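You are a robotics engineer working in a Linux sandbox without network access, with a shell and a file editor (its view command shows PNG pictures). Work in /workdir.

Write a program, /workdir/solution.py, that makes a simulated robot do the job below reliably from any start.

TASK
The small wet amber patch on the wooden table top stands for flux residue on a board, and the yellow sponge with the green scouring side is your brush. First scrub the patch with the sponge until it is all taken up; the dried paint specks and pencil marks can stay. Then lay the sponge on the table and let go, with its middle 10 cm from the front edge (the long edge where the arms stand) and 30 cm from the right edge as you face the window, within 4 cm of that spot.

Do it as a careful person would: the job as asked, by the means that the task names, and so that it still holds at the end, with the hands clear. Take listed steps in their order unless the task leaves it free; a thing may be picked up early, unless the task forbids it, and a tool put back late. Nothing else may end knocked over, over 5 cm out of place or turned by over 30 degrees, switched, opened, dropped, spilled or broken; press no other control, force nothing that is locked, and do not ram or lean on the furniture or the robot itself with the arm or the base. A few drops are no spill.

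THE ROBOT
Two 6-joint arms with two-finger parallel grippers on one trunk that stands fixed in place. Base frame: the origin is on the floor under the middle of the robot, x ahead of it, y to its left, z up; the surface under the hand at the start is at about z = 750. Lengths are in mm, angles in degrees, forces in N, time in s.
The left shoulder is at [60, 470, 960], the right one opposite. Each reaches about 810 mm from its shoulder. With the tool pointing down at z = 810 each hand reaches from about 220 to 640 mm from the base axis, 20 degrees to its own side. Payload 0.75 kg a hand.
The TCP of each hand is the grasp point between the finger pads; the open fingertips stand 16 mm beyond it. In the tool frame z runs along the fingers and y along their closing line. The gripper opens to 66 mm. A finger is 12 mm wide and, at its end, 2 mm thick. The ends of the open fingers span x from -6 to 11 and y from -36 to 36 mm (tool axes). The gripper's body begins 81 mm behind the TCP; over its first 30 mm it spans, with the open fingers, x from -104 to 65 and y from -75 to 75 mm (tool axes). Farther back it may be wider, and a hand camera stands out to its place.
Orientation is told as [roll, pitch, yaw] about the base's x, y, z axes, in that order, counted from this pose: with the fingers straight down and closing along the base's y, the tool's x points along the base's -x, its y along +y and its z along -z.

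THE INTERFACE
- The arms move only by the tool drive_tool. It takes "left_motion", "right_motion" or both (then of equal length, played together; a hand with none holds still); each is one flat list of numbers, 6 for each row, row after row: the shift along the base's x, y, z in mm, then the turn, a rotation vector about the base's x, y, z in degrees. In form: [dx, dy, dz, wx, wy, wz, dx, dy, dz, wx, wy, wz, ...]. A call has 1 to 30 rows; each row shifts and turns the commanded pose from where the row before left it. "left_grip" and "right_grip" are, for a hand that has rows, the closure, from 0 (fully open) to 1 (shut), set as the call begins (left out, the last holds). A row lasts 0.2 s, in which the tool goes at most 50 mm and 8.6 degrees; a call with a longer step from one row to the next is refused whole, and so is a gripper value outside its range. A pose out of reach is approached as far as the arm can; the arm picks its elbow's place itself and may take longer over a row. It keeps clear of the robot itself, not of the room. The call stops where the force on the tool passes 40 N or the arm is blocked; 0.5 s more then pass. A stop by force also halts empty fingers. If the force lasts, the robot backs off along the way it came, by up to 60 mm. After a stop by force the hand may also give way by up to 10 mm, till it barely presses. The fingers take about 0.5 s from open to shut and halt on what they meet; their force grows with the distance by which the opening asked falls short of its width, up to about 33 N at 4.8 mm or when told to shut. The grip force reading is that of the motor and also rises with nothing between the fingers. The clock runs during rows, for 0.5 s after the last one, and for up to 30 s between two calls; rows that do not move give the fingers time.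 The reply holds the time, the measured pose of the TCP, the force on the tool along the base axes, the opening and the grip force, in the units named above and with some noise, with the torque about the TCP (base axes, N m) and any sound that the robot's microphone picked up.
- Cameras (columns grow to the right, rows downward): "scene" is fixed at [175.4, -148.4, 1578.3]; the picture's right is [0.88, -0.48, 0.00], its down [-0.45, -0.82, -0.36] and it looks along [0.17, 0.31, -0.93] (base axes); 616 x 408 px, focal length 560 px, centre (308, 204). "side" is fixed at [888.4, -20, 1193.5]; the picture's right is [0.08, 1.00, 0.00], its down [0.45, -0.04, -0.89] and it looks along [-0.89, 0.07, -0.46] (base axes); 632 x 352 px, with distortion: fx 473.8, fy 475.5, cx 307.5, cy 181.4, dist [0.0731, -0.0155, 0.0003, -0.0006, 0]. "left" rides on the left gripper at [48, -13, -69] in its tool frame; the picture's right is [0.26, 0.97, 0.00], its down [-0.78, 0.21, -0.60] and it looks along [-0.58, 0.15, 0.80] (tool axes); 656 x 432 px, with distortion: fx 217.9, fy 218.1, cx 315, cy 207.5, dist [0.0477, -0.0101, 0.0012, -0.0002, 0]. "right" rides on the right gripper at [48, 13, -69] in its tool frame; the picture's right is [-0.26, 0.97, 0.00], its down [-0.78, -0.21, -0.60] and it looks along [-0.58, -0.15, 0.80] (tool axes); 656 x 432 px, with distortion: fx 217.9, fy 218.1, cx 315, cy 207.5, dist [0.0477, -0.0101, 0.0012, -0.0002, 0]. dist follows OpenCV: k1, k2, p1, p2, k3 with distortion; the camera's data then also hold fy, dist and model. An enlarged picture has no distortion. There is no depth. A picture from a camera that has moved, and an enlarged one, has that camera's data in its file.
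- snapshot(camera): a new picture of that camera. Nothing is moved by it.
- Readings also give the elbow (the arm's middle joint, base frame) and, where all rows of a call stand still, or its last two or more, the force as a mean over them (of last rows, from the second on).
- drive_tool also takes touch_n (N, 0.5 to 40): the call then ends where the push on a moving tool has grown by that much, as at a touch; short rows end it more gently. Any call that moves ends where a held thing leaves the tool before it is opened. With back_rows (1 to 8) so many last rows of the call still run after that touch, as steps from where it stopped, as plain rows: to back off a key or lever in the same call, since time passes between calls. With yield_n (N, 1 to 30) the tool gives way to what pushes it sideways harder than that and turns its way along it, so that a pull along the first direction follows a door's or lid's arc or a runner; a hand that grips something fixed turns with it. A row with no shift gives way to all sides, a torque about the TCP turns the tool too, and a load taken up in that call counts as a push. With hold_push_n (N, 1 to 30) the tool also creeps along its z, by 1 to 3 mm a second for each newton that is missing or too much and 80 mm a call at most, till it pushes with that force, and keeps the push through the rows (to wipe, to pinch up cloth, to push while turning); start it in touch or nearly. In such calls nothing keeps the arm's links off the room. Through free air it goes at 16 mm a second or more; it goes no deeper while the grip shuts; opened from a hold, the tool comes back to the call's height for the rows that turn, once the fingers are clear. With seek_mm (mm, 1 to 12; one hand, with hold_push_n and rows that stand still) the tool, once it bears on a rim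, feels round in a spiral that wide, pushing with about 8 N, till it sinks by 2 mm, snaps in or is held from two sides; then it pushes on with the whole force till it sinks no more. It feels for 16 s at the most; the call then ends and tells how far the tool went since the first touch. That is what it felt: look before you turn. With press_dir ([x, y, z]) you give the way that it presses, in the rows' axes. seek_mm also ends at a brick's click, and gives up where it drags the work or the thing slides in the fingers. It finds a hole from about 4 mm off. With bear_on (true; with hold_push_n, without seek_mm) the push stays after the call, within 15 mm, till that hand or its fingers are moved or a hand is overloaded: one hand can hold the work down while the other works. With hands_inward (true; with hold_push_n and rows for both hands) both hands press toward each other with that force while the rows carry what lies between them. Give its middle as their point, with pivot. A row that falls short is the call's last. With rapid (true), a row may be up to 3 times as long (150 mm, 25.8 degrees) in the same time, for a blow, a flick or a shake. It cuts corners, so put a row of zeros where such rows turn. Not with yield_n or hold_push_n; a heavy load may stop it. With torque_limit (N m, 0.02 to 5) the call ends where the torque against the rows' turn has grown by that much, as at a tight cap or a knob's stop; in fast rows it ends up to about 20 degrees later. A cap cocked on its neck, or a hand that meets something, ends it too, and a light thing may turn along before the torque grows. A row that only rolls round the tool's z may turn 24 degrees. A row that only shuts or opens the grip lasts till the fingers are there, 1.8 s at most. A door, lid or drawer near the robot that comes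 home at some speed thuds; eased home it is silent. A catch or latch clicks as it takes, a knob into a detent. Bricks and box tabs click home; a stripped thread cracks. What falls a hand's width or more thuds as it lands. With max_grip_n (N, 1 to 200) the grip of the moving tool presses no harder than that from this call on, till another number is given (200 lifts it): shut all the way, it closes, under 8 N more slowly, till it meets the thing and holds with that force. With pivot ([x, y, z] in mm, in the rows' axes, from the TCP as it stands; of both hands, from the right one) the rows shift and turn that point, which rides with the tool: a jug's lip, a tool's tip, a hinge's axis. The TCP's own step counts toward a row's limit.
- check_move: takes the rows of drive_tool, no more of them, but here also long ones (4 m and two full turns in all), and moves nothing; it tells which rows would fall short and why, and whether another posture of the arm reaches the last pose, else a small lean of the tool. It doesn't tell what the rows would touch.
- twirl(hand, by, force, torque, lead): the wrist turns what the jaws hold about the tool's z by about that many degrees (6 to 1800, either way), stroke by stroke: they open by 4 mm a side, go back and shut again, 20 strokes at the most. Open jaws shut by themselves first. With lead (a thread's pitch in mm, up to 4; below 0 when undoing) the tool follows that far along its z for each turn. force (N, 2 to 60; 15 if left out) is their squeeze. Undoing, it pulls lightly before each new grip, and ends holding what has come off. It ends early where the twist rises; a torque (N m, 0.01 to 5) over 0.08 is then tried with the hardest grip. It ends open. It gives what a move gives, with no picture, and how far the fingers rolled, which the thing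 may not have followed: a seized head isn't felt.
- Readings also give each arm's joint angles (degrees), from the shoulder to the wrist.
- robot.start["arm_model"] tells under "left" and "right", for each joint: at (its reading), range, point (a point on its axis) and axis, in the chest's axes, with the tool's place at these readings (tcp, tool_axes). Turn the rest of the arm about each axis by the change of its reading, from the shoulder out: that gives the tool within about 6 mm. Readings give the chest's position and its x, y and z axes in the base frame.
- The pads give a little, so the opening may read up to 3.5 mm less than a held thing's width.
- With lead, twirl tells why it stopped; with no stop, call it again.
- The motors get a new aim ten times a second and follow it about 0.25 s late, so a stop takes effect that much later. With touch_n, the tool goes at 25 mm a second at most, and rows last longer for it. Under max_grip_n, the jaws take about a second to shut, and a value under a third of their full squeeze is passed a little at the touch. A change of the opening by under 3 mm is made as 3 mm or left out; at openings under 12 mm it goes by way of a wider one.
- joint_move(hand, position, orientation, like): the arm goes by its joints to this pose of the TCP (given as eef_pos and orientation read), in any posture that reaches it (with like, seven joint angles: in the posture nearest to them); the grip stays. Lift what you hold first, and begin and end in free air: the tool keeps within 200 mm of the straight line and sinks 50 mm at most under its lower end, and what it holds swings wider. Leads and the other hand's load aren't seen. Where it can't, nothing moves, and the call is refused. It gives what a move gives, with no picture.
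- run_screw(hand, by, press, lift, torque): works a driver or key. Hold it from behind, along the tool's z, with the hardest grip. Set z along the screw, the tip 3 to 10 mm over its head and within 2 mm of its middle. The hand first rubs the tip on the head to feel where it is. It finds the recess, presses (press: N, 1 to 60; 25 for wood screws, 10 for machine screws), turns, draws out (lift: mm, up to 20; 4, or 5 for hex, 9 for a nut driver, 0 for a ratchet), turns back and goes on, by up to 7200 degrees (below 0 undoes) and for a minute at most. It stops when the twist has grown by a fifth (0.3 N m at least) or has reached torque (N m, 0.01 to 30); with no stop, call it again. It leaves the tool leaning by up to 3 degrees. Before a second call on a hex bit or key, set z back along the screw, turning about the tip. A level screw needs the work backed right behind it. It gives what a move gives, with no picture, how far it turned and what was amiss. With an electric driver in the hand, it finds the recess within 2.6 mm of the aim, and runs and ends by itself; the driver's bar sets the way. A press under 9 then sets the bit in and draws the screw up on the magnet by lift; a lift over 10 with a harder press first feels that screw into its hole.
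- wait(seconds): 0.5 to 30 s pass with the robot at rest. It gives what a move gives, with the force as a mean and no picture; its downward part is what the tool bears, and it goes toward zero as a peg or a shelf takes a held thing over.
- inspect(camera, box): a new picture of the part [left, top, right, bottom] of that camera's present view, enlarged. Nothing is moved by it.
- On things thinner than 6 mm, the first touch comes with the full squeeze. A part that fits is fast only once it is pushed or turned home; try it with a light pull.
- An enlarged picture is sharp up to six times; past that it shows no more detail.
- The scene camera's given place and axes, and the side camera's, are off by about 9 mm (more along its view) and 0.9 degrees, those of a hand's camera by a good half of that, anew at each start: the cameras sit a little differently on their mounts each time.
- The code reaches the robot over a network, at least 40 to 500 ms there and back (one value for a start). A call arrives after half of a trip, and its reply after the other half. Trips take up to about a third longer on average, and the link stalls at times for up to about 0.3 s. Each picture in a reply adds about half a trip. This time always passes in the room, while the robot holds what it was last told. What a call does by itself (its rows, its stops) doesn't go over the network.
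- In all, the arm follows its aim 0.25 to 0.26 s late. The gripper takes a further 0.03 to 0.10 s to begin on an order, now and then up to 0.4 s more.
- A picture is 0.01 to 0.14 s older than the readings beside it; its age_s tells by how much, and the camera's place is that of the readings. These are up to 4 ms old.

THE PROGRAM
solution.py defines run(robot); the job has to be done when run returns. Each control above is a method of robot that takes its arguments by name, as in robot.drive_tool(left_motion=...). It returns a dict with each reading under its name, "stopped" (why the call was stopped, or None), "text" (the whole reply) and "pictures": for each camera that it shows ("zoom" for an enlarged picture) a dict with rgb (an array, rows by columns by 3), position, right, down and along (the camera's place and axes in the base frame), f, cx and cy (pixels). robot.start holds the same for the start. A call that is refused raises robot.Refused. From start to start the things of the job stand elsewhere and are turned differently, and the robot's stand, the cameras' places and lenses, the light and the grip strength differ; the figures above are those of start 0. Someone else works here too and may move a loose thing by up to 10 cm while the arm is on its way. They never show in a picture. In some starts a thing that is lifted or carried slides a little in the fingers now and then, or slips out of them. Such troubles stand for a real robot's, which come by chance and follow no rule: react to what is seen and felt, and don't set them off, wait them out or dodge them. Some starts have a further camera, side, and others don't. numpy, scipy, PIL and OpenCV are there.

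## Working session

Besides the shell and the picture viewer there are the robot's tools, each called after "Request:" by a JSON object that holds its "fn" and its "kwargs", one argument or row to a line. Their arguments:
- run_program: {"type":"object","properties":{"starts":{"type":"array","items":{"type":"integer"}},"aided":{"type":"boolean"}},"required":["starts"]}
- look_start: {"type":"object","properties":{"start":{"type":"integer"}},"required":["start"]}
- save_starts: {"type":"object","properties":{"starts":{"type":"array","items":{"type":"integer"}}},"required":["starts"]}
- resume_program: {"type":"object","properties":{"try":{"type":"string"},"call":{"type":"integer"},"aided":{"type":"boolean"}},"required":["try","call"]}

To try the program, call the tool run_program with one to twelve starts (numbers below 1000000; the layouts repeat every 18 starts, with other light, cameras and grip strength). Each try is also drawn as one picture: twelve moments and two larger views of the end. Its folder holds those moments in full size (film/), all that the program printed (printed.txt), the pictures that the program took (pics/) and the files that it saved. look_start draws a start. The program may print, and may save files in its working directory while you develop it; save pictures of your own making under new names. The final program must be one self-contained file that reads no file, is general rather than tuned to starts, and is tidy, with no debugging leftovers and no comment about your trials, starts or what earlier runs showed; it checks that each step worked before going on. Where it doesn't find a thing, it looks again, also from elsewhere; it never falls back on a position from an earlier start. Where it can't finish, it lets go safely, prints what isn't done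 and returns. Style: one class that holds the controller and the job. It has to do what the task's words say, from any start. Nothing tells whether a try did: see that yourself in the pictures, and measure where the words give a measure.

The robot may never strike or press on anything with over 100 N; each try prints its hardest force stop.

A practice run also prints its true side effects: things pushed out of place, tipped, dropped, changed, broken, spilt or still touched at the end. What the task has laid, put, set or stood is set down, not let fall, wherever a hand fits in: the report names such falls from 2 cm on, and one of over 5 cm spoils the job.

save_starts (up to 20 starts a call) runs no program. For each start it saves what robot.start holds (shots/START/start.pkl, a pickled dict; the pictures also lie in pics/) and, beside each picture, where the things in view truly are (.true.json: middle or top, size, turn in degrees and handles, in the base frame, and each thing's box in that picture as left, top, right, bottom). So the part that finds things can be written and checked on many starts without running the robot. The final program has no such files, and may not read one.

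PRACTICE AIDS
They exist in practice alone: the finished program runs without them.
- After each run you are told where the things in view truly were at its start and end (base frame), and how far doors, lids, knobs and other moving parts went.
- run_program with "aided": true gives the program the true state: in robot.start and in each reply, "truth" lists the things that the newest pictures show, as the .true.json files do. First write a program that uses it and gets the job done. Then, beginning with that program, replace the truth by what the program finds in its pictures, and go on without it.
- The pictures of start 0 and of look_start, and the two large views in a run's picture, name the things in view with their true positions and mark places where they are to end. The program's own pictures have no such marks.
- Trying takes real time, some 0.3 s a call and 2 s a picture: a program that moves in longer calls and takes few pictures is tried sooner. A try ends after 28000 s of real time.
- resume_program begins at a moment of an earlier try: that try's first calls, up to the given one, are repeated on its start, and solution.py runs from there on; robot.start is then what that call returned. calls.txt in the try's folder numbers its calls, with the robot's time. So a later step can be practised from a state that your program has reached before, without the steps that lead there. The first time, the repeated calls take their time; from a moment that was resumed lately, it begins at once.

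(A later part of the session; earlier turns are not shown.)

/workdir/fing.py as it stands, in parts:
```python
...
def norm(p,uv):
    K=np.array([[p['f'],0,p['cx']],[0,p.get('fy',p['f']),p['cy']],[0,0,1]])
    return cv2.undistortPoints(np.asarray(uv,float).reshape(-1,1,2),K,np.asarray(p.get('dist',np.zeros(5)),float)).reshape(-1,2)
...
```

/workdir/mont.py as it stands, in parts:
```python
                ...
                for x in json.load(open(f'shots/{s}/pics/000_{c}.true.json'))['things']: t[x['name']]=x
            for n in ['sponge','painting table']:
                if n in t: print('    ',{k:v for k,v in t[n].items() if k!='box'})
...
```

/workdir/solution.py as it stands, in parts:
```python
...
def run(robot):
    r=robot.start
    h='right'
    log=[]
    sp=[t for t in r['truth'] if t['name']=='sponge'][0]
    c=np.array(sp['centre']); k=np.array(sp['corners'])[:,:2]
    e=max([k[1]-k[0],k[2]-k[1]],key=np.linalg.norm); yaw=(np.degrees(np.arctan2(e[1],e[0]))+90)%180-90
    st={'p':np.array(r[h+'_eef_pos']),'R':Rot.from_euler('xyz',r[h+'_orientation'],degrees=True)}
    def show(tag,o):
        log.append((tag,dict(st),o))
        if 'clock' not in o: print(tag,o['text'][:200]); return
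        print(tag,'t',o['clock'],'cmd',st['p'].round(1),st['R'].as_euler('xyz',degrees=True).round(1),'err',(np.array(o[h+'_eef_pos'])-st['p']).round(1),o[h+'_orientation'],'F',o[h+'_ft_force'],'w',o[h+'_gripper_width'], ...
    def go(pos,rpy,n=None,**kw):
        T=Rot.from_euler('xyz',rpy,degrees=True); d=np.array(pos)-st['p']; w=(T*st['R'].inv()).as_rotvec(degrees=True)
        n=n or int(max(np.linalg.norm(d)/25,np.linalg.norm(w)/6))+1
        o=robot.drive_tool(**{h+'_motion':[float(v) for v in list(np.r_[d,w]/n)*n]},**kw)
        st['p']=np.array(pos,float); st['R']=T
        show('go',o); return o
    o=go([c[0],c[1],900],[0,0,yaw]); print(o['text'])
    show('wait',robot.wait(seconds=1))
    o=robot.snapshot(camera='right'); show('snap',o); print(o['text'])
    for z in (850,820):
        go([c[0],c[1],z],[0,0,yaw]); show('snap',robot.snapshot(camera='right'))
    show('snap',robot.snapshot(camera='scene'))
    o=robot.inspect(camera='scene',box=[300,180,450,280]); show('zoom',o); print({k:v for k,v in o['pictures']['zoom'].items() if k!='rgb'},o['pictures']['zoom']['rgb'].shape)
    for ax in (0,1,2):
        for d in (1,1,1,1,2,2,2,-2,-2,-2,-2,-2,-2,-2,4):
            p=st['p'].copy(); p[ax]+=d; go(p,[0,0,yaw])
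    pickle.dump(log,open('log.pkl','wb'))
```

View /workdir/v/a.png

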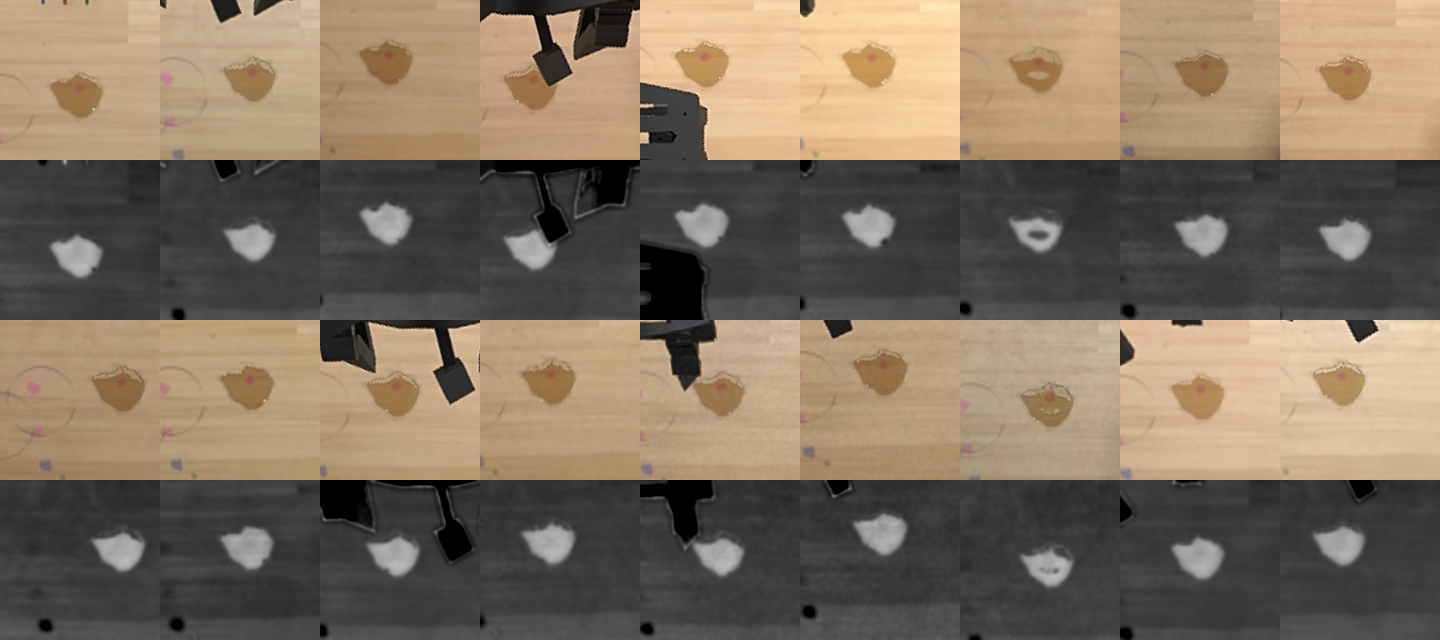

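```bash
cd /workdir; cat > core.py <<'E'
import cv2
import numpy as np
from scipy.optimize import least_squares
from scipy.spatial.transform import Rotation as Rot

TABLE_Z = 750.0
LENGTH, WIDTH, HEIGHT = 90.0, 60.0, 32.0
TOOL_DOWN = np.diag([-1.0, 1.0, -1.0])
SIDE = {"left": 1, "right": -1}


class SpongeJob:
    def __init__(self, robot):
        self.robot = robot
        self.state = robot.start
        self.mount_error = {}

    def pose(self, hand):
        return (np.array(self.state[hand + "_eef_pos"], float),
                Rot.from_euler("xyz", self.state[hand + "_orientation"], degrees=True))

    def drive(self, hand, rows, grip=None, **options):
        options[hand + "_motion"] = [float(v) for v in np.ravel(rows)]
        if grip is not None:
            options[hand + "_grip"] = grip
        self.state = self.robot.drive_tool(**options)
        return self.state["stopped"]

    def shift(self, hand, step, turn=(0, 0, 0), pace=25.0, **options):
        count = int(np.clip(np.ceil(max(np.linalg.norm(step) / pace, np.linalg.norm(turn) / 7.0)), 1, 28))
        rows = [np.r_[step, turn] / count] * count + [np.zeros(6)] * 2
        return self.drive(hand, rows, **options)

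    def move(self, hand, place, attitude, within=4.0, tries=4, pace=25.0):
        for _ in range(tries):
            here, now = self.pose(hand)
            step, turn = place - here, (attitude * now.inv()).as_rotvec(degrees=True)
            if np.linalg.norm(step * [1, 1, 0.5]) < within and np.linalg.norm(turn) < 1.5:
                return True
            if self.shift(hand, step, turn, pace):
                return False
        return False

    @staticmethod
    def upright(yaw):
        return Rot.from_euler("z", yaw, degrees=True)

    # cameras
    def look(self, name):
        view = dict(self.robot.snapshot(camera=name)["pictures"][name])
        view["axes"] = np.array([view["right"], view["down"], view["along"]], float)
        view["position"] = np.array(view["position"], float)
        if name in SIDE:
            if name not in self.mount_error:
                self.calibrate(name, view)
            view["position"] += self.pose(name)[1].apply(TOOL_DOWN @ self.mount_error.get(name, np.zeros(3)))
        return view

    @staticmethod
    def lens(view):
        matrix = np.array([[view["f"], 0, view["cx"]], [0, view.get("fy", view["f"]), view["cy"]], [0, 0, 1.0]])
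        return matrix, np.array(view.get("dist", np.zeros(5)), float)

    def slopes(self, view, pixels):
        return cv2.undistortPoints(np.array(pixels, float).reshape(-1, 1, 2), *self.lens(view)).reshape(-1, 2)

    def on_level(self, view, pixels, z):
        slopes = self.slopes(view, pixels)
        rays = np.c_[slopes, np.ones(len(slopes))] @ view["axes"]
        return view["position"] + rays * ((z - view["position"][2]) / rays[:, 2:])

    def project(self, view, points):
        seen = (np.reshape(points, (-1, 3)) - view["position"]) @ view["axes"].T
        depth = np.maximum(seen[:, 2], 1e-3)
        x, y = seen[:, 0] / depth, seen[:, 1] / depth
        matrix, (k1, k2, p1, p2, k3) = self.lens(view)
        r2 = np.minimum(x * x + y * y, 4.0)
        gain = 1 + r2 * (k1 + r2 * (k2 + r2 * k3))
        bent = np.c_[x * gain + 2 * p1 * x * y + p2 * (r2 + 2 * x * x), y * gain + p1 * (r2 + 2 * y * y) + 2 * p2 * x * y]
        return np.clip(bent * matrix.diagonal()[:2] + matrix[:2, 2], -1e4, 1e4)

    @staticmethod
    def off_outline(view, solid, slopes):
        seen = (solid - view["position"]) @ view["axes"].T
        flat = seen[:, :2] / np.maximum(seen[:, 2:], 1.0)
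        hull = flat[cv2.convexHull((flat * 1000).astype(np.float32), returnPoints=False)[:, 0]]
        edges = np.roll(hull, -1, axis=0) - hull
        normals = edges[:, ::-1] * [1, -1] / (np.linalg.norm(edges, axis=1)[:, None] + 1e-12)
        return (slopes @ normals.T - (hull * normals).sum(1)).max(1) * view["f"]

    @staticmethod
    def contour(field, zoom=3):
        fine = cv2.resize(field, None, fx=zoom, fy=zoom, interpolation=cv2.INTER_CUBIC)
        mask = cv2.morphologyEx((fine > 0).astype(np.uint8), cv2.MORPH_OPEN, np.ones((5, 5), np.uint8))
        found = cv2.findContours(mask, cv2.RETR_EXTERNAL, cv2.CHAIN_APPROX_NONE)[0]
        if not found:
            return np.zeros((0, 2))
        return (max(found, key=cv2.contourArea)[:, 0] + 0.5) / zoom - 0.5

    def calibrate(self, hand, view):
        place, attitude = self.pose(hand)
        tool = attitude.as_matrix() @ TOOL_DOWN
        local = dict(view, position=(view["position"] - place) @ tool, axes=view["axes"] @ tool)
        light = cv2.GaussianBlur(view["rgb"].max(2).astype(np.float32), (0, 0), 0.7)
        fingers = []
        for side in (-1, 1):
            solid = np.array([[x, side * y, 16.0] for x in (-1.4, 8.3) for y in (33, 34.3)]
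                             + [[x, side * y, -14.0] for x in (-7.4, 14.8) for y in (33, 46.3)])
            left, top = self.project(local, [3, side * 33, 16])[0].astype(int) - 50
            window = light[top:top + 100, left:left + 100]
            edge = self.contour(np.percentile(window, [4, 60]).mean().astype(np.float32) - window)
            if len(edge) < 50:
                return
            tip = edge[np.argmax(edge @ [-0.6 * side, -0.8])]
            edge = edge[np.linalg.norm(edge - tip, axis=1) < 28][::4]
            fingers.append((solid, self.slopes(view, edge + [left, top])))

        def misfit(error):
            return np.concatenate([self.off_outline(local, solid - error, slopes) for solid, slopes in fingers])

        fit = least_squares(misfit, np.zeros(3), loss="soft_l1")
        print('calib',hand,fit.x.round(1),np.sqrt(np.mean(fit.fun ** 2)).round(2))
        if np.sqrt(np.mean(fit.fun ** 2)) < 0.8 and np.abs(fit.x).max() < 20:
            self.mount_error[hand] = fit.x

    @staticmethod
    def pad_solid(length=LENGTH, width=WIDTH, radius=7.0):
        points = []
        for quarter, (sx, sy) in enumerate([(1, 1), (-1, 1), (-1, -1), (1, -1)]):
            for angle in np.radians(90 * quarter + np.linspace(0, 90, 6)):
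                x = sx * (length / 2 - radius) + radius * np.cos(angle)
                y = sy * (width / 2 - radius) + radius * np.sin(angle)
                points += [[x, y, HEIGHT / 2 - 1], [x, y, HEIGHT / 2 - 6]]
        return np.array(points)

    def green_outline(self, view):
        rgb = cv2.GaussianBlur(view["rgb"].astype(np.float32), (0, 0), 0.8)
        red, green, blue = cv2.split(rgb)
        mask = ((green > 1.2 * red + 4) & (green > 1.05 * blue + 2)).astype(np.uint8)
        mask = cv2.morphologyEx(mask, cv2.MORPH_OPEN, np.ones((5, 5), np.uint8))
        count, labels, stats, _ = cv2.connectedComponentsWithStats(mask)
        if count < 2:
            return None
        blob = labels == 1 + np.argmax(stats[1:, cv2.CC_STAT_AREA])
        level = 0.2 * np.median((green - red)[blob])
        near = cv2.dilate(blob.astype(np.uint8), np.ones((7, 7), np.uint8)) > 0
        edge = self.contour(np.where(near, green - red - level, -level).astype(np.float32))
        return edge

    def fit_sponge(self, view, solid=None):
        edge = self.green_outline(view)
        if edge is None:
            return None
        top = self.on_level(view, edge, TABLE_Z + HEIGHT)
        middle, size, angle = cv2.minAreaRect(top[:, :2].astype(np.float32))
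        yaw = (angle + (90 if size[0] < size[1] else 0) + 90) % 180 - 90
        rows, cols = view["rgb"].shape[:2]
        bright = cv2.dilate(view["rgb"][..., 0], np.ones((7, 7), np.uint8))
        u, v = np.round(edge).astype(int).clip(0, [cols - 1, rows - 1]).T
        free = (u > 2) & (u < cols - 3) & (v > 2) & (v < rows - 3) & (bright[v, u] > 0.45 * np.percentile(bright[v, u], 75))
        edge = edge[free]
        slopes = self.slopes(view, edge[::max(1, len(edge) // 200)])
        solid = self.pad_solid() if solid is None else solid
        start = np.r_[middle, TABLE_Z + HEIGHT / 2]

        def placed(x):
            return start + x[:3], Rot.from_rotvec(x[3:], degrees=True) * self.upright(yaw)

        def misfit(x):
            place, attitude = placed(x)
            return np.r_[self.off_outline(view, attitude.apply(solid) + place, slopes), x[2] / 15, x[3:5] / 5]

        fit = least_squares(misfit, np.zeros(6), loss="soft_l1")
        return placed(fit.x) + (np.sqrt(np.mean(fit.fun[:-3] ** 2)), size, free.mean())
E
cat > dev1.py <<'E'

def run(robot):
    import pickle
    j=SpongeJob(robot); h='left'
    def st(tag):
        s=j.state; print(tag,s['clock'],s[h+'_eef_pos'],s[h+'_orientation'],'F',s[h+'_ft_force'],'w',s[h+'_gripper_width'],s[h+'_grip_force'],s['stopped'])
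    def rep(tag,f):
        p,R=j.pose(h); print(tag,'sponge',f[0].round(1),f[1].as_euler('xyz',degrees=True).round(1),'rms',round(f[2],2),'free',round(f[4],2),'in hand',R.inv().apply(f[0]-p).round(1),(R.inv()*f[1]).as_euler('xyz',degrees=True).round(1))
    j.move('right',np.array([300,-400,1000.]),j.upright(0),10,1)
    j.move('left',np.array([300,400,1000.]),j.upright(0),10,1)
    v=j.look('scene'); f=j.fit_sponge(v); rep('scene',f)
    c,R=f[0],f[1]; yaw=R.as_euler('xyz',degrees=True)[2]
    j.move(h,np.array([c[0],c[1],900.]),j.upright(0)); st('hover')
    f=j.fit_sponge(j.look(h)); rep('hover',f)
    R=j.upright(yaw)
    for up,tol in ((100,3),(70,2),(48,1),(42,1),(42,1)):
        j.move(h,f[0]+[0,0,up],R,tol,8); st('at')
        f=j.fit_sponge(j.look(h)); rep(up,f); R=f[1]
    c=f[0]
    for up in (28,16,8):
        j.move(h,c+[0,0,up],R,1.5,3,10); st('down')
        f=j.fit_sponge(j.look(h)); rep(up,f)
    for g in (0.15,0.25,0.35,1.0):
        j.drive(h,np.zeros((5,6)),grip=g); st('grip %s'%g)
        f=j.fit_sponge(j.look(h)); rep('grip',f)
    j.look('side')
    j.move(h,j.pose(h)[0]+[0,0,30],R); st('lift'); f=j.fit_sponge(j.look(h)); rep('lift',f)
    t=[t for t in robot.start['truth'] if t['name']=='painting table'][0]['top']
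    patch=np.array([t[0]-650+415,t[1]-400+143,c[2]+8])
    j.move(h,patch+[0,0,30],j.upright(-yaw)*R); st('over'); f=j.fit_sponge(j.look(h)); rep('over',f)
    j.look('side')
    j.drive(h,[[0,0,-2,0,0,0]]*4+[[0,0,-3,0,0,0]]*8); st('lower')
    j.drive(h,np.zeros((15,6)),hold_push_n=5); st('press'); print(j.state['text'])
    j.look('side')
    for k in range(3):
        rows=[[0,10,0,0,0,0]]*3+[[0,-10,0,0,0,0]]*6+[[0,10,0,0,0,0]]*3
        j.drive(h,rows*(1 if k==0 else 2),hold_push_n=5); st('scrub'); f=j.fit_sponge(j.look(h)); rep('scrub',f)
        p,R=j.pose(h)
        j.move(h,p+[0,0,30],R); j.move(h,p+[0,170,30],R); st('aside')
        v=j.look('scene'); u=j.project(v,patch*[1,1,0]+[0,0,750])[0]
        robot.inspect(camera='scene',box=[int(u[0]-75),int(u[1]-50),int(u[0]+75),int(u[1]+50)])
        j.move(h,patch+[0,0,30],R); j.drive(h,[[0,0,-3,0,0,0]]*11); j.drive(h,np.zeros((15,6)),hold_push_n=5); st('press')
    j.drive(h,np.zeros((5,6)),grip=0); j.shift(h,[0,0,100])
E
cat core.py dev1.py > solution.py
```

```text
(no output)
```

Request:
{"fn": "run_program", "kwargs": {
  "starts": [8],
  "aided": true
}}

```text
start 8: the program ran to its end; ended at 138 s after 84 calls; force stops 0; side effects: sponge is still touched; picture: runs/005_start8/film.png
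truly, at the start (base frame, mm): sponge middle [284.0, -4.0, 766.0]; painting table top [600.0, 400.0, 750.0], turned -90.0 degrees; shape worksheet middle [575.0, -100.0, 750.0], its own corners [[465.0, 45.0, 750.0], [475.0, -252.0, 750.0], [685.0, -245.0, 750.0], [675.0, 52.0, 750.0]], 100% lying open; round brush middle [551.0, 187.0, 760.0], turned 0.0 degrees; fine brush middle [551.0, 165.0, 759.0], turned 0.0 degrees; thick brush middle [551.0, 143.0, 761.0], turned 0.0 degrees; brush rest middle [595.0, 165.0, 758.0], turned -90.0 degrees; jar cap middle [572.0, 406.0, 783.0], turned 148.0 degrees; paint jar middle [572.0, 406.0, 768.0], turned 148.0 degrees; letter worksheet middle [587.0, 409.0, 750.0], its own corners [[482.0, 557.0, 750.0], [482.0, 260.0, 750.0], [692.0, 260.0, 750.0], [692.0, 557.0, 750.0]], 100% lying open; mixing dish middle [775.0, -40.0, 765.0], turned -90.0 degrees
truly, at the end (base frame, mm): sponge middle [368.0, 138.0, 823.0]; fine brush middle [551.0, 165.0, 759.0], turned 0.0 degrees; thick brush middle [551.0, 143.0, 761.0], turned 0.0 degrees; round brush middle [551.0, 187.0, 760.0], turned 0.0 degrees; brush rest middle [595.0, 165.0, 758.0], turned -90.0 degrees; jar cap middle [519.0, 424.0, 783.0], turned -55.0 degrees; paint jar middle [519.0, 424.0, 768.0], turned -55.0 degrees; shape worksheet middle [575.0, -100.0, 750.0], its own corners [[465.0, 45.0, 750.0], [475.0, -252.0, 750.0], [685.0, -245.0, 750.0], [675.0, 52.0, 750.0]], 100% lying open; letter worksheet middle [587.0, 409.0, 750.0], its own corners [[482.0, 557.0, 750.0], [482.0, 260.0, 750.0], [692.0, 260.0, 750.0], [692.0, 557.0, 750.0]], 100% lying open; paint jar middle [537.0, 484.0, 768.0], turned -90.0 degrees; rinsing glass middle [750.0,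 185.0, 796.0], turned -90.0 degrees
one
lift sponge [280.6   2.  779.8] [-40.7 -12.9  76.2] rms 10.04 free 0.65 in hand [ -0.4   5.  -27.4] [-41.1 -12.9  20.6]
over 48.8 [365.3, 143.9, 807.8] [0.0, 0.3, -3.0] F [13.2, -13.5, -6.0] w 17.7 24.0 None
over sponge [365.1 149.7 783.5] [-25.2 -12.2   8.6] rms 10.69 free 0.73 in hand [ -0.4   5.7 -24.3] [-25.2 -12.5  11.6]
lower 52.8 [369.1, 140.2, 793.3] [-1.4, -1.3, -3.0] F [4.2, -3.0, 5.3] w 17.7 23.9 None
press 56.6 [370.4, 138.8, 778.8] [-1.7, -1.7, -3.0] F [-0.7, 0.6, 10.2] w 18.2 24.8 None
clock: 56.6
left_eef_pos: [370.4, 138.8, 778.8]
left_orientation: [-1.7, -1.7, -3.0]
left_ft_force: [-0.7, 0.6, 10.2]
left_mean force: [0.34, 0.58, 8.58]
left_moment: [0.27, 0.34, 0.01]
left_gripper_width: 18.2
left_grip_force: 24.8
left_joint angles: [46.8, 34.3, 0.0, 96.4, 0.2, 46.9, 43.6]
left_elbow: [208.9, 310.9, 1174.0]
right_eef_pos: [299.1, -400.6, 1005.9]
right_orientation: [0.7, 0.2, 0.0]
right_ft_force: [0.5, -0.2, 0.1]
right_mean force: [-0.22, -0.13, 0.23]
right_moment: [-0.06, 0.02, 0.03]
right_gripper_width: 66.0
right_grip_force: 0.1
right_joint angles: [15.6, -19.8, 0.0, 120.7, 0.7, 79.1, 15.5]
right_elbow: [15.9, -481.9, 1261.9]
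left joints allow a turn about the tool's z of: [220.0, -130.0]
chest position: [-0.1, -0.0, 960.2]
chest axes: [[1.0, 0.0, 0.0001], [0.0, 1.0, 0.0], [-0.0001, 0.0, 1.0]]
scrub 60.2 [370.6, 131.6, 775.7] [-2.2, -2.0, -3.0] F [12.2, -17.0, 5.2] w 18.2 25.5 None
scrub sponge [374.5 133.6 758.3] [ -6.  -17.4   1.6] rms 12.94 free 0.69 in hand [  3.2   2.8 -17.4] [ -3.6 -15.6   4. ]
aside 69.1 [372.6, 302.0, 811.3] [-2.5, -3.0, -2.8] F [-0.2, 1.2, 4.3] w 17.7 23.8 None
press 80.7 [368.8, 139.5, 778.8] [-2.9, -2.7, -2.9] F [0.8, -0.2, 10.2] w 18.2 24.9 None
scrub 86.3 [369.0, 132.8, 775.6] [-3.4, -2.9, -2.9] F [12.5, -17.2, 4.7] w 18.2 25.5 None
scrub sponge [373.8 135.6 757.4] [ -5.  -18.7   4.5] rms 13.58 free 0.7 in hand [  3.8   4.1 -18.2] [ -1.1 -16.3   6.3]
aside 96.5 [368.0, 303.2, 805.2] [-3.5, -3.0, -2.8] F [-4.7, 1.4, 3.7] w 17.7 23.7 None
press 106.7 [368.5, 142.9, 778.0] [-3.6, -3.1, -2.5] F [-2.3, 2.1, 10.4] w 18.2 25.1 None
scrub 112.3 [368.8, 135.6, 775.5] [-4.1, -3.4, -2.6] F [13.4, -16.8, 5.4] w 18.2 25.2 None
scrub sponge [373.  140.9 756.4] [-15.2 -16.4  12.8] rms 13.6 free 0.71 in hand [  2.8   6.9 -18.8] [-10.2 -14.2  14.2]
aside 122.5 [370.0, 305.4, 805.9] [-4.2, -3.8, -2.7] F [2.6, -2.2, 6.4] w 17.7 24.2 None
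press 134.1 [369.5, 140.1, 778.4] [-4.8, -4.1, -2.6] F [-2.1, 1.4, 9.8] w 17.9 24.9 None
```

```bash
cd /workdir; head -36 runs/005_start8/printed.txt | cut -c1-200; cat > sheet.py <<'E'
import cv2,numpy as np,sys,glob
def sheet(fs,cols=3,w=560,out='/workdir/v/a.png'):
    h=int(w*0.66); ims=[]
    for f in fs:
        im=cv2.resize(cv2.imread(f),(w,h),interpolation=cv2.INTER_AREA); cv2.putText(im,'/'.join(f.split('/')[-3::2]),(4,h-6),0,.5,(0,0,255),1); ims.append(im)
    while len(ims)%cols: ims.append(ims[0]*0)
    cv2.imwrite(out,np.vstack([np.hstack(ims[i:i+cols]) for i in range(0,len(ims),cols)]))
if __name__=='__main__': sheet(sys.argv[3:],int(sys.argv[1]),int(sys.argv[2]))
E
ls runs/005_start8/pics/*.png | xargs -n1 basename | tr '\n' ' '
```

```text
scene sponge [276.9   6.6 774.5] [-2.3  0.6 58.8] rms 0.19 free 0.98 in hand [ -22.3 -392.7 -229.8] [-2.3  0.2 58.8]
hover 13.1 [276.3, 5.4, 900.3] [0.4, -0.4, 0.0] F [-10.0, 20.2, -3.0] w 66.0 0.0 None
calib left [ 5.3 -0.6 -4.1] 0.14
hover sponge [285.9   2.4 772.2] [-2.   0.2 55.7] rms 0.23 free 0.91 in hand [   8.7   -3.9 -128.1] [-1.9  0.8 55.7]
at 16.6 [285.8, 2.4, 872.6] [0.2, -0.8, 58.3] F [-7.2, 13.0, 0.8] w 66.0 0.0 None
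100 sponge [2.872e+02 5.000e-01 7.728e+02] [ 0.3  1.5 55.9] rms 0.22 free 0.9 in hand [ -2.3  -2.6 -99.8] [ 0.1  2.2 -2.4]
at 20.0 [287.8, 1.0, 842.5] [0.1, 1.5, 56.3] F [1.9, -3.9, 5.5] w 66.0 0.0 None
70 sponge [ 2.864e+02 -2.000e-01  7.712e+02] [ 0.3  1.  55.9] rms 0.27 free 0.76 in hand [  0.1   0.4 -71.4] [ 0.2 -0.5 -0.4]
at 21.8 [286.6, 0.2, 819.1] [0.5, 1.0, 55.8] F [1.8, -2.5, 4.2] w 66.0 0.0 None
48 sponge [286.   -0.8 770.1] [ 0.2  0.5 55.8] rms 0.29 free 0.88 in hand [ -0.3  -0.5 -49. ] [-0.3 -0.5 -0. ]
at 23.7 [286.4, -1.3, 812.0] [0.0, 0.6, 55.7] F [3.2, -3.4, 5.3] w 66.0 0.0 None
42 sponge [ 2.860e+02 -7.000e-01  7.696e+02] [ 0.2  0.2 55.8] rms 0.29 free 0.9 in hand [  0.7   0.7 -42.4] [ 0.2 -0.4  0.1]
at 23.7 [286.4, -1.3, 812.0] [0.0, 0.6, 55.7] F [3.2, -3.4, 5.3] w 66.0 0.0 None
42 sponge [ 2.859e+02 -7.000e-01  7.696e+02] [ 0.3  0.2 55.8] rms 0.27 free 0.9 in hand [  0.7   0.7 -42.4] [ 0.3 -0.4  0.1]
down 26.2 [285.8, 0.5, 797.1] [0.5, 0.0, 55.7] F [-1.5, 3.0, 4.6] w 66.0 0.0 None
28 sponge [285.5  -1.  768.5] [ 0.3 -0.3 55.7] rms 0.28 free 0.89 in hand [ -1.4  -0.9 -28.6] [-0.2 -0.3  0. ]
down 28.2 [285.6, -0.2, 783.9] [0.5, -0.1, 55.7] F [0.9, -0.5, 4.9] w 66.0 0.2 None
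16 sponge [285.1  -1.  767.9] [ 0.3 -0.6 55.5] rms 0.29 free 0.81 in hand [ -1.   -0.2 -16. ] [-0.2 -0.5 -0.2]
down 31.4 [284.8, -0.6, 776.4] [0.1, 0.5, 55.8] F [1.8, -5.8, 5.0] w 66.0 0.1 None
8 sponge [285.1  -1.1 767.6] [ 0.1 -0.9 56.1] rms 0.31 free 0.78 in hand [-0.2 -0.6 -8.8] [-0.  -1.4  0.3]
grip 0.15 33.8 [285.3, 0.1, 775.6] [0.1, 0.2, 55.7] F [0.2, -0.3, 3.4] w 56.9 2.3 None
grip sponge [284.9  -0.  765.7] [-0.1 -3.2 56.4] rms 1.2 free 0.75 in hand [-0.3  0.2 -9.9] [-0.2 -3.4  0.7]
grip 0.25 35.8 [285.1, 0.4, 774.8] [0.0, 0.3, 56.0] F [-0.4, 0.2, 0.8] w 48.9 5.4 stopped in row 2 (left hand): the held thing left the tool; the commanded pose is now the measured one
grip sponge [286.    1.  761.6] [ 0.6 -9.5 57.6] rms 3.36 free 0.68 in hand [  1.1  -0.4 -13.2] [ 0.6 -9.8  1.6]
grip 0.35 37.2 [285.1, 0.2, 775.0] [0.0, 0.3, 56.0] F [0.1, 0.2, 1.0] w 43.7 6.3 stopped in row 1 (left hand): the held thing left the tool; the commanded pose is now the measured one
grip sponge [286.    1.3 760.8] [  0.4 -11.2  58.2] rms 4.74 free 0.63 in hand [  1.5  -0.2 -14.2] [  0.4 -11.5   2.2]
grip 1.0 40.0 [285.3, -0.4, 776.3] [-0.2, 0.4, 56.0] F [-0.9, 0.4, 4.0] w 18.2 25.4 None
grip sponge [278.2   4.  754.9] [-14.1 -27.5  72.5] rms 12.97 free 0.7 in hand [ -0.2   8.5 -21.4] [-14.  -28.   16.5]
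lift 43.9 [285.1, -0.6, 807.2] [0.3, 0.1, 55.7] F [2.5, -5.0, -7.0] w 17.7 24.0 None
lift sponge [280.6   2.  779.8] [-40.7 -12.9  76.2] rms 10.04 free 0.65 in hand [ -0.4   5.  -27.4] [-41.1 -12.9  20.6]
over 48.8 [365.3, 143.9, 807.8] [0.0, 0.3, -3.0] F [13.2, -13.5, -6.0] w 17.7 24.0 None
over sponge [365.1 149.7 783.5] [-25.2 -12.2   8.6] rms 10.69 free 0.73 in hand [ -0.4   5.7 -24.3] [-25.2 -12.5  11.6]
lower 52.8 [369.1, 140.2, 793.3] [-1.4, -1.3, -3.0] F [4.2, -3.0, 5.3] w 17.7 23.9 None
press 56.6 [370.4, 138.8, 778.8] [-1.7, -1.7, -3.0] F [-0.7, 0.6, 10.2] w 18.2 24.8 None
clock: 56.6
left_eef_pos: [370.4, 138.8, 778.8]
000_left.png 000_right.png 000_scene.png 000_side.png 004_scene.png 008_left.png 010_left.png 014_left.png 016_left.png 019_left.png 020_left.png 022_left.png 024_left.png 028_left.png 030_left.png 033_left.png 035_left.png 037_left.png 038_side.png 042_left.png 046_left.png 047_side.png 051_side.png 053_left.png 061_scene.png 062_zoom.png 070_left.png 078_scene.png 079_zoom.png 086_left.png 094_scene.png 095_zoom.png 
```

```bash
cd /workdir; d=runs/005_start8/pics; python3 sheet.py 3 520 $d/028_left.png $d/033_left.png $d/037_left.png $d/038_side.png $d/051_side.png $d/053_left.png $d/062_zoom.png $d/079_zoom.png $d/095_zoom.png
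```

```text
(no output)
```

View /workdir/v/a.png

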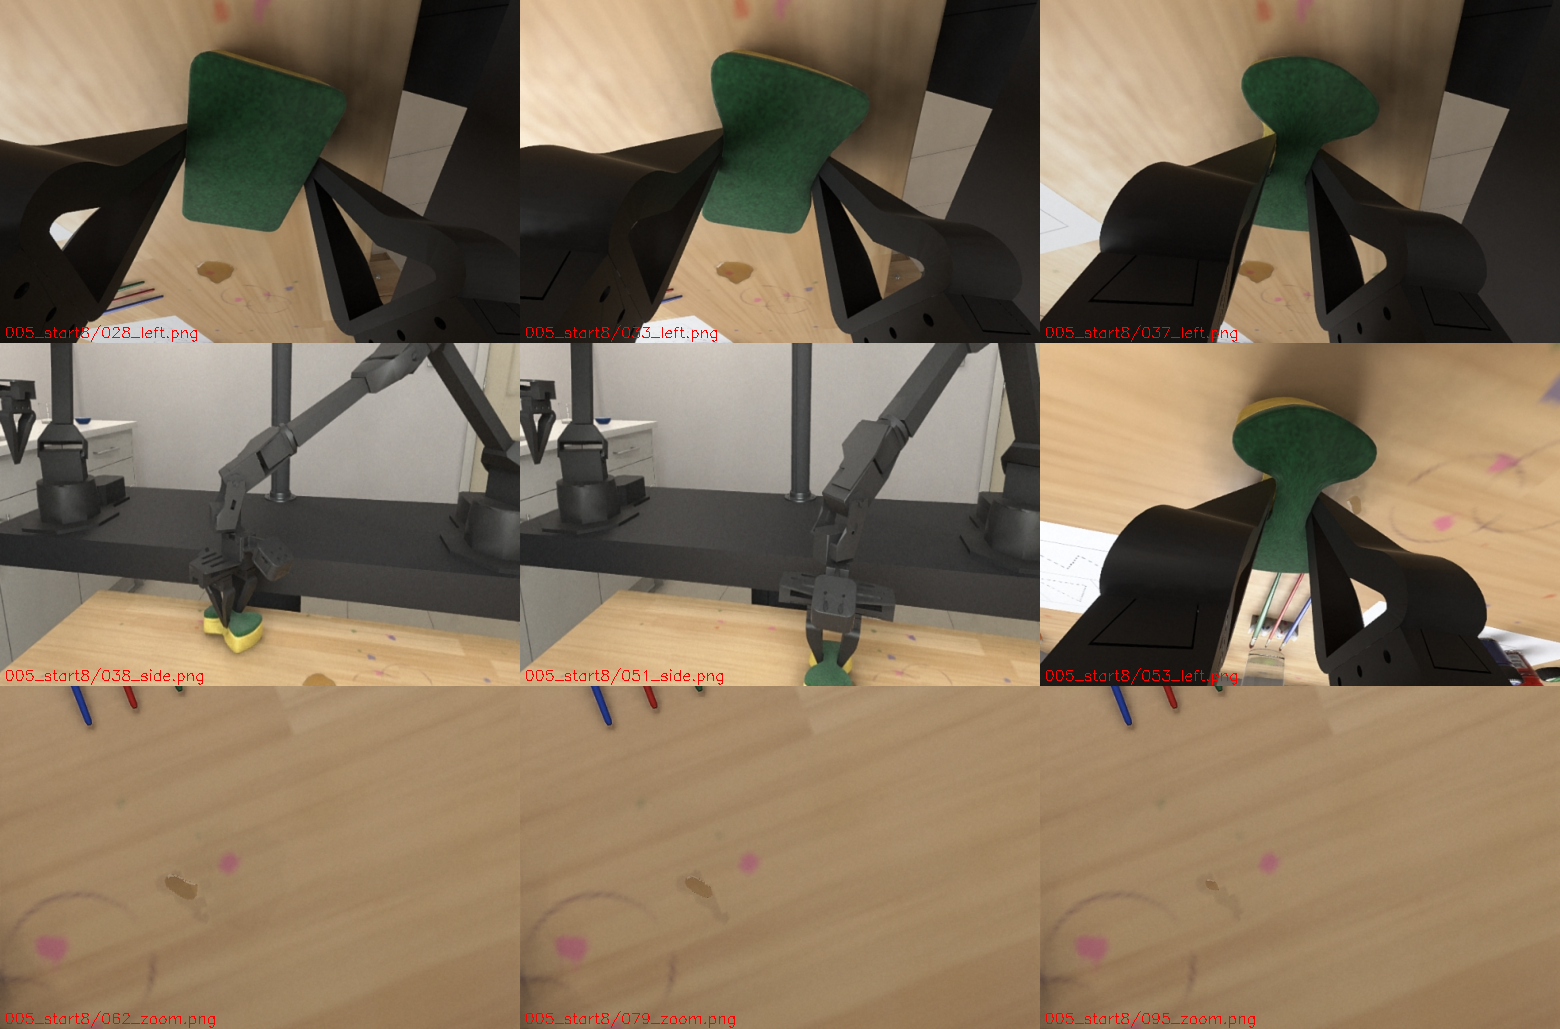

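```bash
cd /workdir; tail -5 runs/005_start8/calls.txt | cut -c1-260; sed -n 29,37p runs/005_start8/calls.txt | cut -c1-200; ls runs/005_start8/film
```

```text
80 127.3 s drive_tool
81 130.3 s drive_tool
82 134.1 s drive_tool
83 136.3 s drive_tool
84 138.3 s drive_tool
29 37.5 s snapshot
30 40.0 s drive_tool
31 40.3 s snapshot
32 40.8 s snapshot
33 42.5 s drive_tool
34 43.9 s drive_tool
35 44.2 s snapshot
36 47.4 s drive_tool
37 48.8 s drive_tool
00_0s.png
01_7s.png
02_19s.png
03_36s.png
04_49s.png
05_62s.png
06_69s.png
07_86s.png
08_97s.png
09_120s.png
10_130s.png
11_138s.png
```

View /workdir/runs/005_start8/film.png

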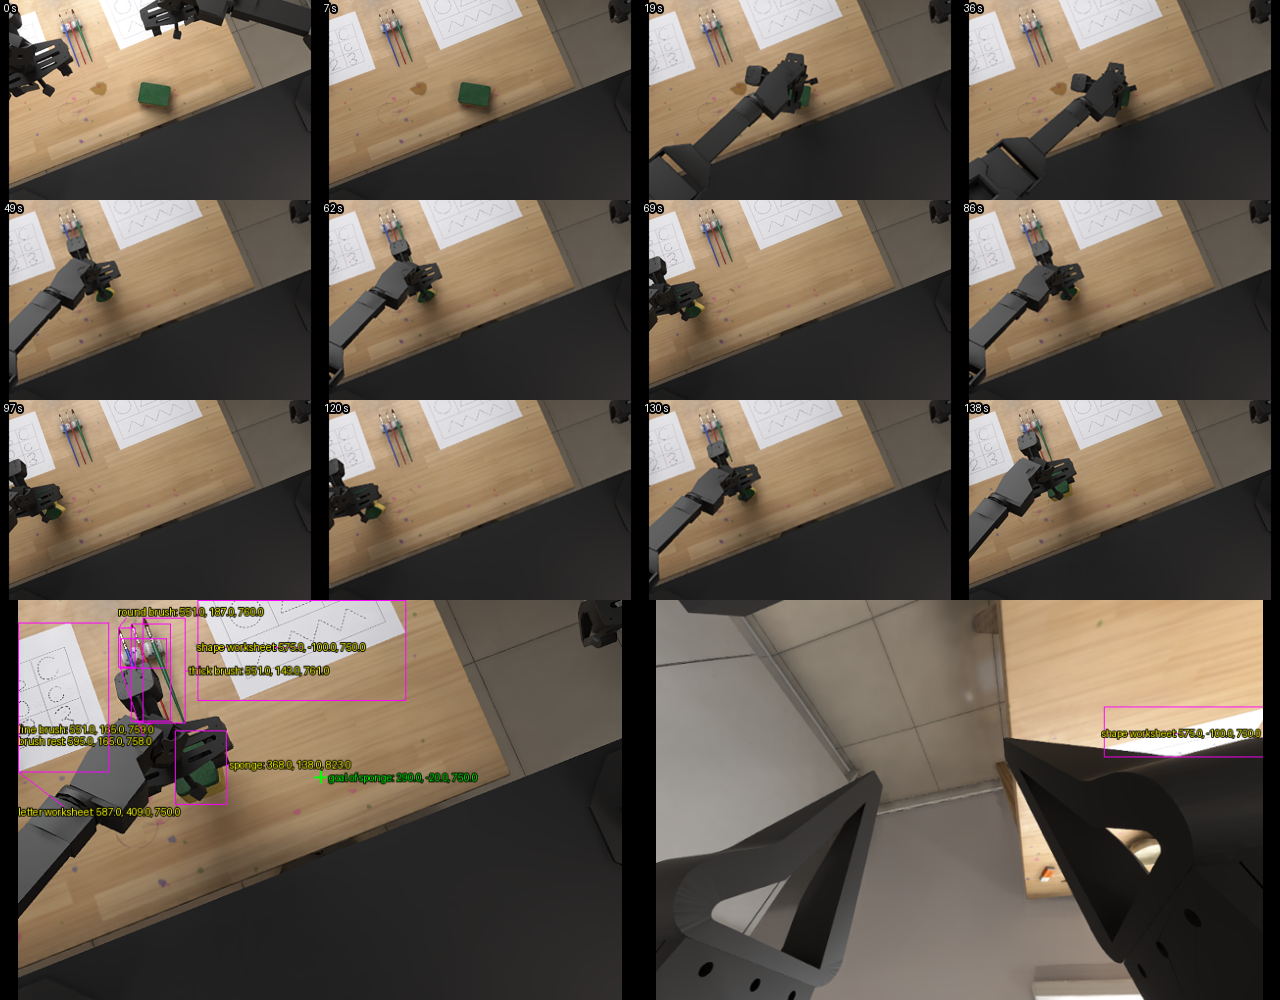

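```bash
cd /workdir; sed -n 18,25p runs/005_start8/calls.txt; cat > devcommon.py <<'E'

np.set_printoptions(suppress=True,linewidth=200)
def truth(j):
    o=j.robot.snapshot(camera='scene')
    t=[t for t in o.get('truth',[]) if t['name']=='sponge']
    if t: print('   TRUE',t[0]['centre'],t[0].get('corners'),t[0].get('top_z'))
def st(j,h,tag):
    s=j.state; print(tag,s['clock'],s[h+'_eef_pos'],s[h+'_orientation'],'F',s[h+'_ft_force'],'w',s[h+'_gripper_width'],s[h+'_grip_force'],s['stopped'])
def rep(j,h,tag,f):
    p,R=j.pose(h); print(tag,'sponge',f[0].round(1),f[1].as_euler('xyz',degrees=True).round(1),'rms',round(f[2],2),'free',round(f[4],2),'in hand',R.inv().apply(f[0]-p).round(1),(R.inv()*f[1]).as_euler('xyz',degrees=True).round(1))
E
cat > dev2.py <<'E'

def run(robot):
    j=SpongeJob(robot); h='left'; j.mount_error[h]=np.array([5.3,-.6,-4.1])
    j.drive(h,np.zeros((1,6)),grip=1.0,max_grip_n=12); st(j,h,'grip')
    j.drive(h,np.zeros((8,6))); st(j,h,'grip'); j.look(h); truth(j)
    p,R=j.pose(h)
    j.move(h,p+[0,0,30],R); st(j,h,'lift')
    patch=np.array([365,143,p[2]]); R=j.upright(0)
    j.move(h,patch+[0,0,30],R); st(j,h,'over'); j.look(h); truth(j)
    for k in range(2):
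        j.move(h,patch+[0,0,8],R,3); j.drive(h,np.zeros((10,6)),hold_push_n=5); st(j,h,'press'); truth(j)
        for dx in (0,-15,30):
            rows=[[dx,0,0,0,0,0]]+([[0,15,0,0,0,0]]*3+[[0,-15,0,0,0,0]]*6+[[0,15,0,0,0,0]]*3)*2
            j.drive(h,rows,hold_push_n=5); st(j,h,'scrub')
        j.look(h); truth(j)
        j.move(h,patch+[15,0,30],R); j.move(h,patch+[0,170,30],R); st(j,h,'aside'); j.look(h)
        v=j.look('scene'); u=j.project(v,patch*[1,1,0]+[0,0,750])[0]
        robot.inspect(camera='scene',box=[int(u[0]-75),int(u[1]-50),int(u[0]+75),int(u[1]+50)])
        j.move(h,patch+[0,0,30],R)
    g=np.array([290,-20,p[2]])
    j.move(h,g+[0,0,30],R); j.move(h,g+[0,0,8],R,3); st(j,h,'above'); truth(j)
    j.drive(h,np.zeros((10,6)),hold_push_n=2); st(j,h,'press'); truth(j)
    j.drive(h,np.zeros((5,6)),grip=0); st(j,h,'open'); truth(j); rep(j,h,'open',j.fit_sponge(j.look(h))); j.look('side')
    j.drive(h,np.zeros((8,6))); st(j,h,'open'); truth(j); rep(j,h,'open',j.fit_sponge(j.look(h)))
    for k in range(4):
        j.shift(h,[0,0,15]); st(j,h,'up'); truth(j); rep(j,h,'up',j.fit_sponge(j.look(h)))
E
cat core.py devcommon.py dev2.py > solution.py
```

```text
18 26.4 s snapshot
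19 28.2 s drive_tool
20 28.5 s snapshot
21 30.0 s drive_tool
22 31.4 s drive_tool
23 31.7 s snapshot
24 33.8 s drive_tool
25 34.1 s snapshot
```

Request:
{"fn": "resume_program", "kwargs": {
  "try": "005_start8",
  "call": 21,
  "aided": true
}}

```text
start 8: the program ran to its end; ended at 148 s after 74 calls; force stops 0; side effects: none; picture: runs/006_start8/film.png
truly, at the start (base frame, mm): sponge middle [284.0, -4.0, 766.0]; painting table top [600.0, 400.0, 750.0], turned -90.0 degrees; shape worksheet middle [575.0, -100.0, 750.0], its own corners [[465.0, 45.0, 750.0], [475.0, -252.0, 750.0], [685.0, -245.0, 750.0], [675.0, 52.0, 750.0]], 100% lying open; round brush middle [551.0, 187.0, 760.0], turned 0.0 degrees; fine brush middle [551.0, 165.0, 759.0], turned 0.0 degrees; thick brush middle [551.0, 143.0, 761.0], turned 0.0 degrees; brush rest middle [595.0, 165.0, 758.0], turned -90.0 degrees; jar cap middle [572.0, 406.0, 783.0], turned 148.0 degrees; paint jar middle [572.0, 406.0, 768.0], turned 148.0 degrees; letter worksheet middle [587.0, 409.0, 750.0], its own corners [[482.0, 557.0, 750.0], [482.0, 260.0, 750.0], [692.0, 260.0, 750.0], [692.0, 557.0, 750.0]], 100% lying open; mixing dish middle [775.0, -40.0, 765.0], turned -90.0 degrees
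truly, at the end (base frame, mm): sponge middle [290.0, -33.0, 766.0]; painting table top [600.0, 400.0, 750.0], turned -90.0 degrees; shape worksheet middle [575.0, -100.0, 750.0], its own corners [[465.0, 45.0, 750.0], [475.0, -252.0, 750.0], [685.0, -245.0, 750.0], [675.0, 52.0, 750.0]], 100% lying open; thick brush middle [551.0, 143.0, 761.0], turned 0.0 degrees; fine brush middle [551.0, 165.0, 759.0], turned 0.0 degrees; round brush middle [551.0, 187.0, 760.0], turned 0.0 degrees; brush rest middle [595.0, 165.0, 758.0], turned -90.0 degrees
.0], [339.0, 157.0, 775.0], [347.0, 95.0, 756.0]] 786.0
aside 119.0 [365.0, 314.0, 807.7] [0.0, -0.2, 0.3] F [-0.2, -0.1, 5.3] w 25.5 10.1 None
above 128.5 [290.4, -18.8, 788.1] [0.5, -0.1, -0.1] F [-7.3, 17.1, 4.9] w 25.5 10.5 None
   TRUE [292.0, -24.0, 770.0] [[336.0, -53.0, 759.0], [332.0, 11.0, 758.0], [249.0, 6.0, 759.0], [255.0, -58.0, 759.0]] 790.0
press 131.7 [291.2, -20.4, 783.8] [0.1, -0.3, -0.2] F [-5.2, 14.3, 7.1] w 25.7 10.9 None
   TRUE [292.0, -25.0, 768.0] [[337.0, -54.0, 756.0], [333.0, 10.0, 756.0], [250.0, 5.0, 757.0], [254.0, -59.0, 756.0]] 786.0
open 134.1 [290.4, -20.0, 780.0] [0.4, -0.1, -0.2] F [-6.6, 17.0, 4.1] w 65.8 0.1 None
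   TRUE [293.0, -25.0, 766.0] [[339.0, -52.0, 753.0], [336.0, 7.0, 753.0], [246.0, 2.0, 753.0], [250.0, -58.0, 753.0]] 782.0
open sponge [292.9 -20.4 767.1] [ 1.8 -0.  -0. ] rms 0.39 free 0.91 in hand [  2.5  -0.5 -12.9] [1.4 0.1 0.2]
open 137.8 [290.4, -20.5, 780.0] [0.4, -0.2, -0.2] F [-5.8, 12.0, 4.2] w 65.8 0.1 None
   TRUE [293.0, -25.0, 766.0] [[339.0, -52.0, 753.0], [336.0, 7.0, 753.0], [246.0, 2.0, 753.0], [250.0, -58.0, 753.0]] 782.0
open sponge [292.9 -20.4 767.1] [ 1.7 -0.  -0. ] rms 0.39 free 0.91 in hand [  2.4   0.  -12.9] [1.3 0.2 0.2]
up 140.1 [288.4, -16.4, 780.6] [1.6, 0.4, -0.2] F [-5.2, 11.1, -3.4] w 65.8 0.0 None
   TRUE [292.0, -22.0, 766.0] [[337.0, -51.0, 767.0], [337.0, 9.0, 779.0], [247.0, 7.0, 779.0], [248.0, -52.0, 753.0]] 782.0
up sponge [292.4 -17.7 767.4] [ 1.8  0.1 -2.6] rms 0.36 free 0.91 in hand [  4.1  -1.7 -13.2] [ 0.2 -0.3 -2.4]
up 142.4 [287.0, -14.1, 785.5] [2.6, 0.9, -0.2] F [-0.3, 2.3, -8.1] w 65.8 0.0 None
   TRUE [292.0, -19.0, 766.0] [[336.0, -50.0, 779.0], [337.0, 10.0, 779.0], [248.0, 12.0, 779.0], [246.0, -48.0, 767.0]] 782.0
up sponge [292.  -14.9 767.6] [ 2.   0.3 -4.8] rms 0.35 free 0.92 in hand [  5.3  -1.6 -17.7] [-0.6 -0.8 -4.6]
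up 144.6 [287.4, -15.2, 800.6] [2.6, 0.9, -0.2] F [1.3, -3.2, -7.7] w 65.8 0.1 None
   TRUE [291.0, -22.0, 769.0] [[336.0, -52.0, 760.0], [335.0, 10.0, 778.0], [246.0, 8.0, 778.0], [247.0, -54.0, 760.0]] 788.0
up sponge [291.2 -17.6 771.1] [-5.1  0.2 -2.2] rms 0.37 free 0.97 in hand [  4.3  -3.7 -29.3] [-7.6 -0.8 -2. ]
up 146.9 [287.2, -15.1, 815.3] [2.6, 0.9, -0.2] F [0.0, -0.2, -8.7] w 65.8 0.0 None
   TRUE [290.0, -33.0, 766.0] [[337.0, -60.0, 779.0], [333.0, 0.0, 779.0], [244.0, -5.0, 779.0], [248.0, -65.0, 779.0]] 782.0
up sponge [290.1 -27.1 768.8] [1.3 0.8 0.2] rms 0.32 free 0.88 in hand [  3.7 -14.1 -45.8] [-1.3 -0.1  0.4]
```

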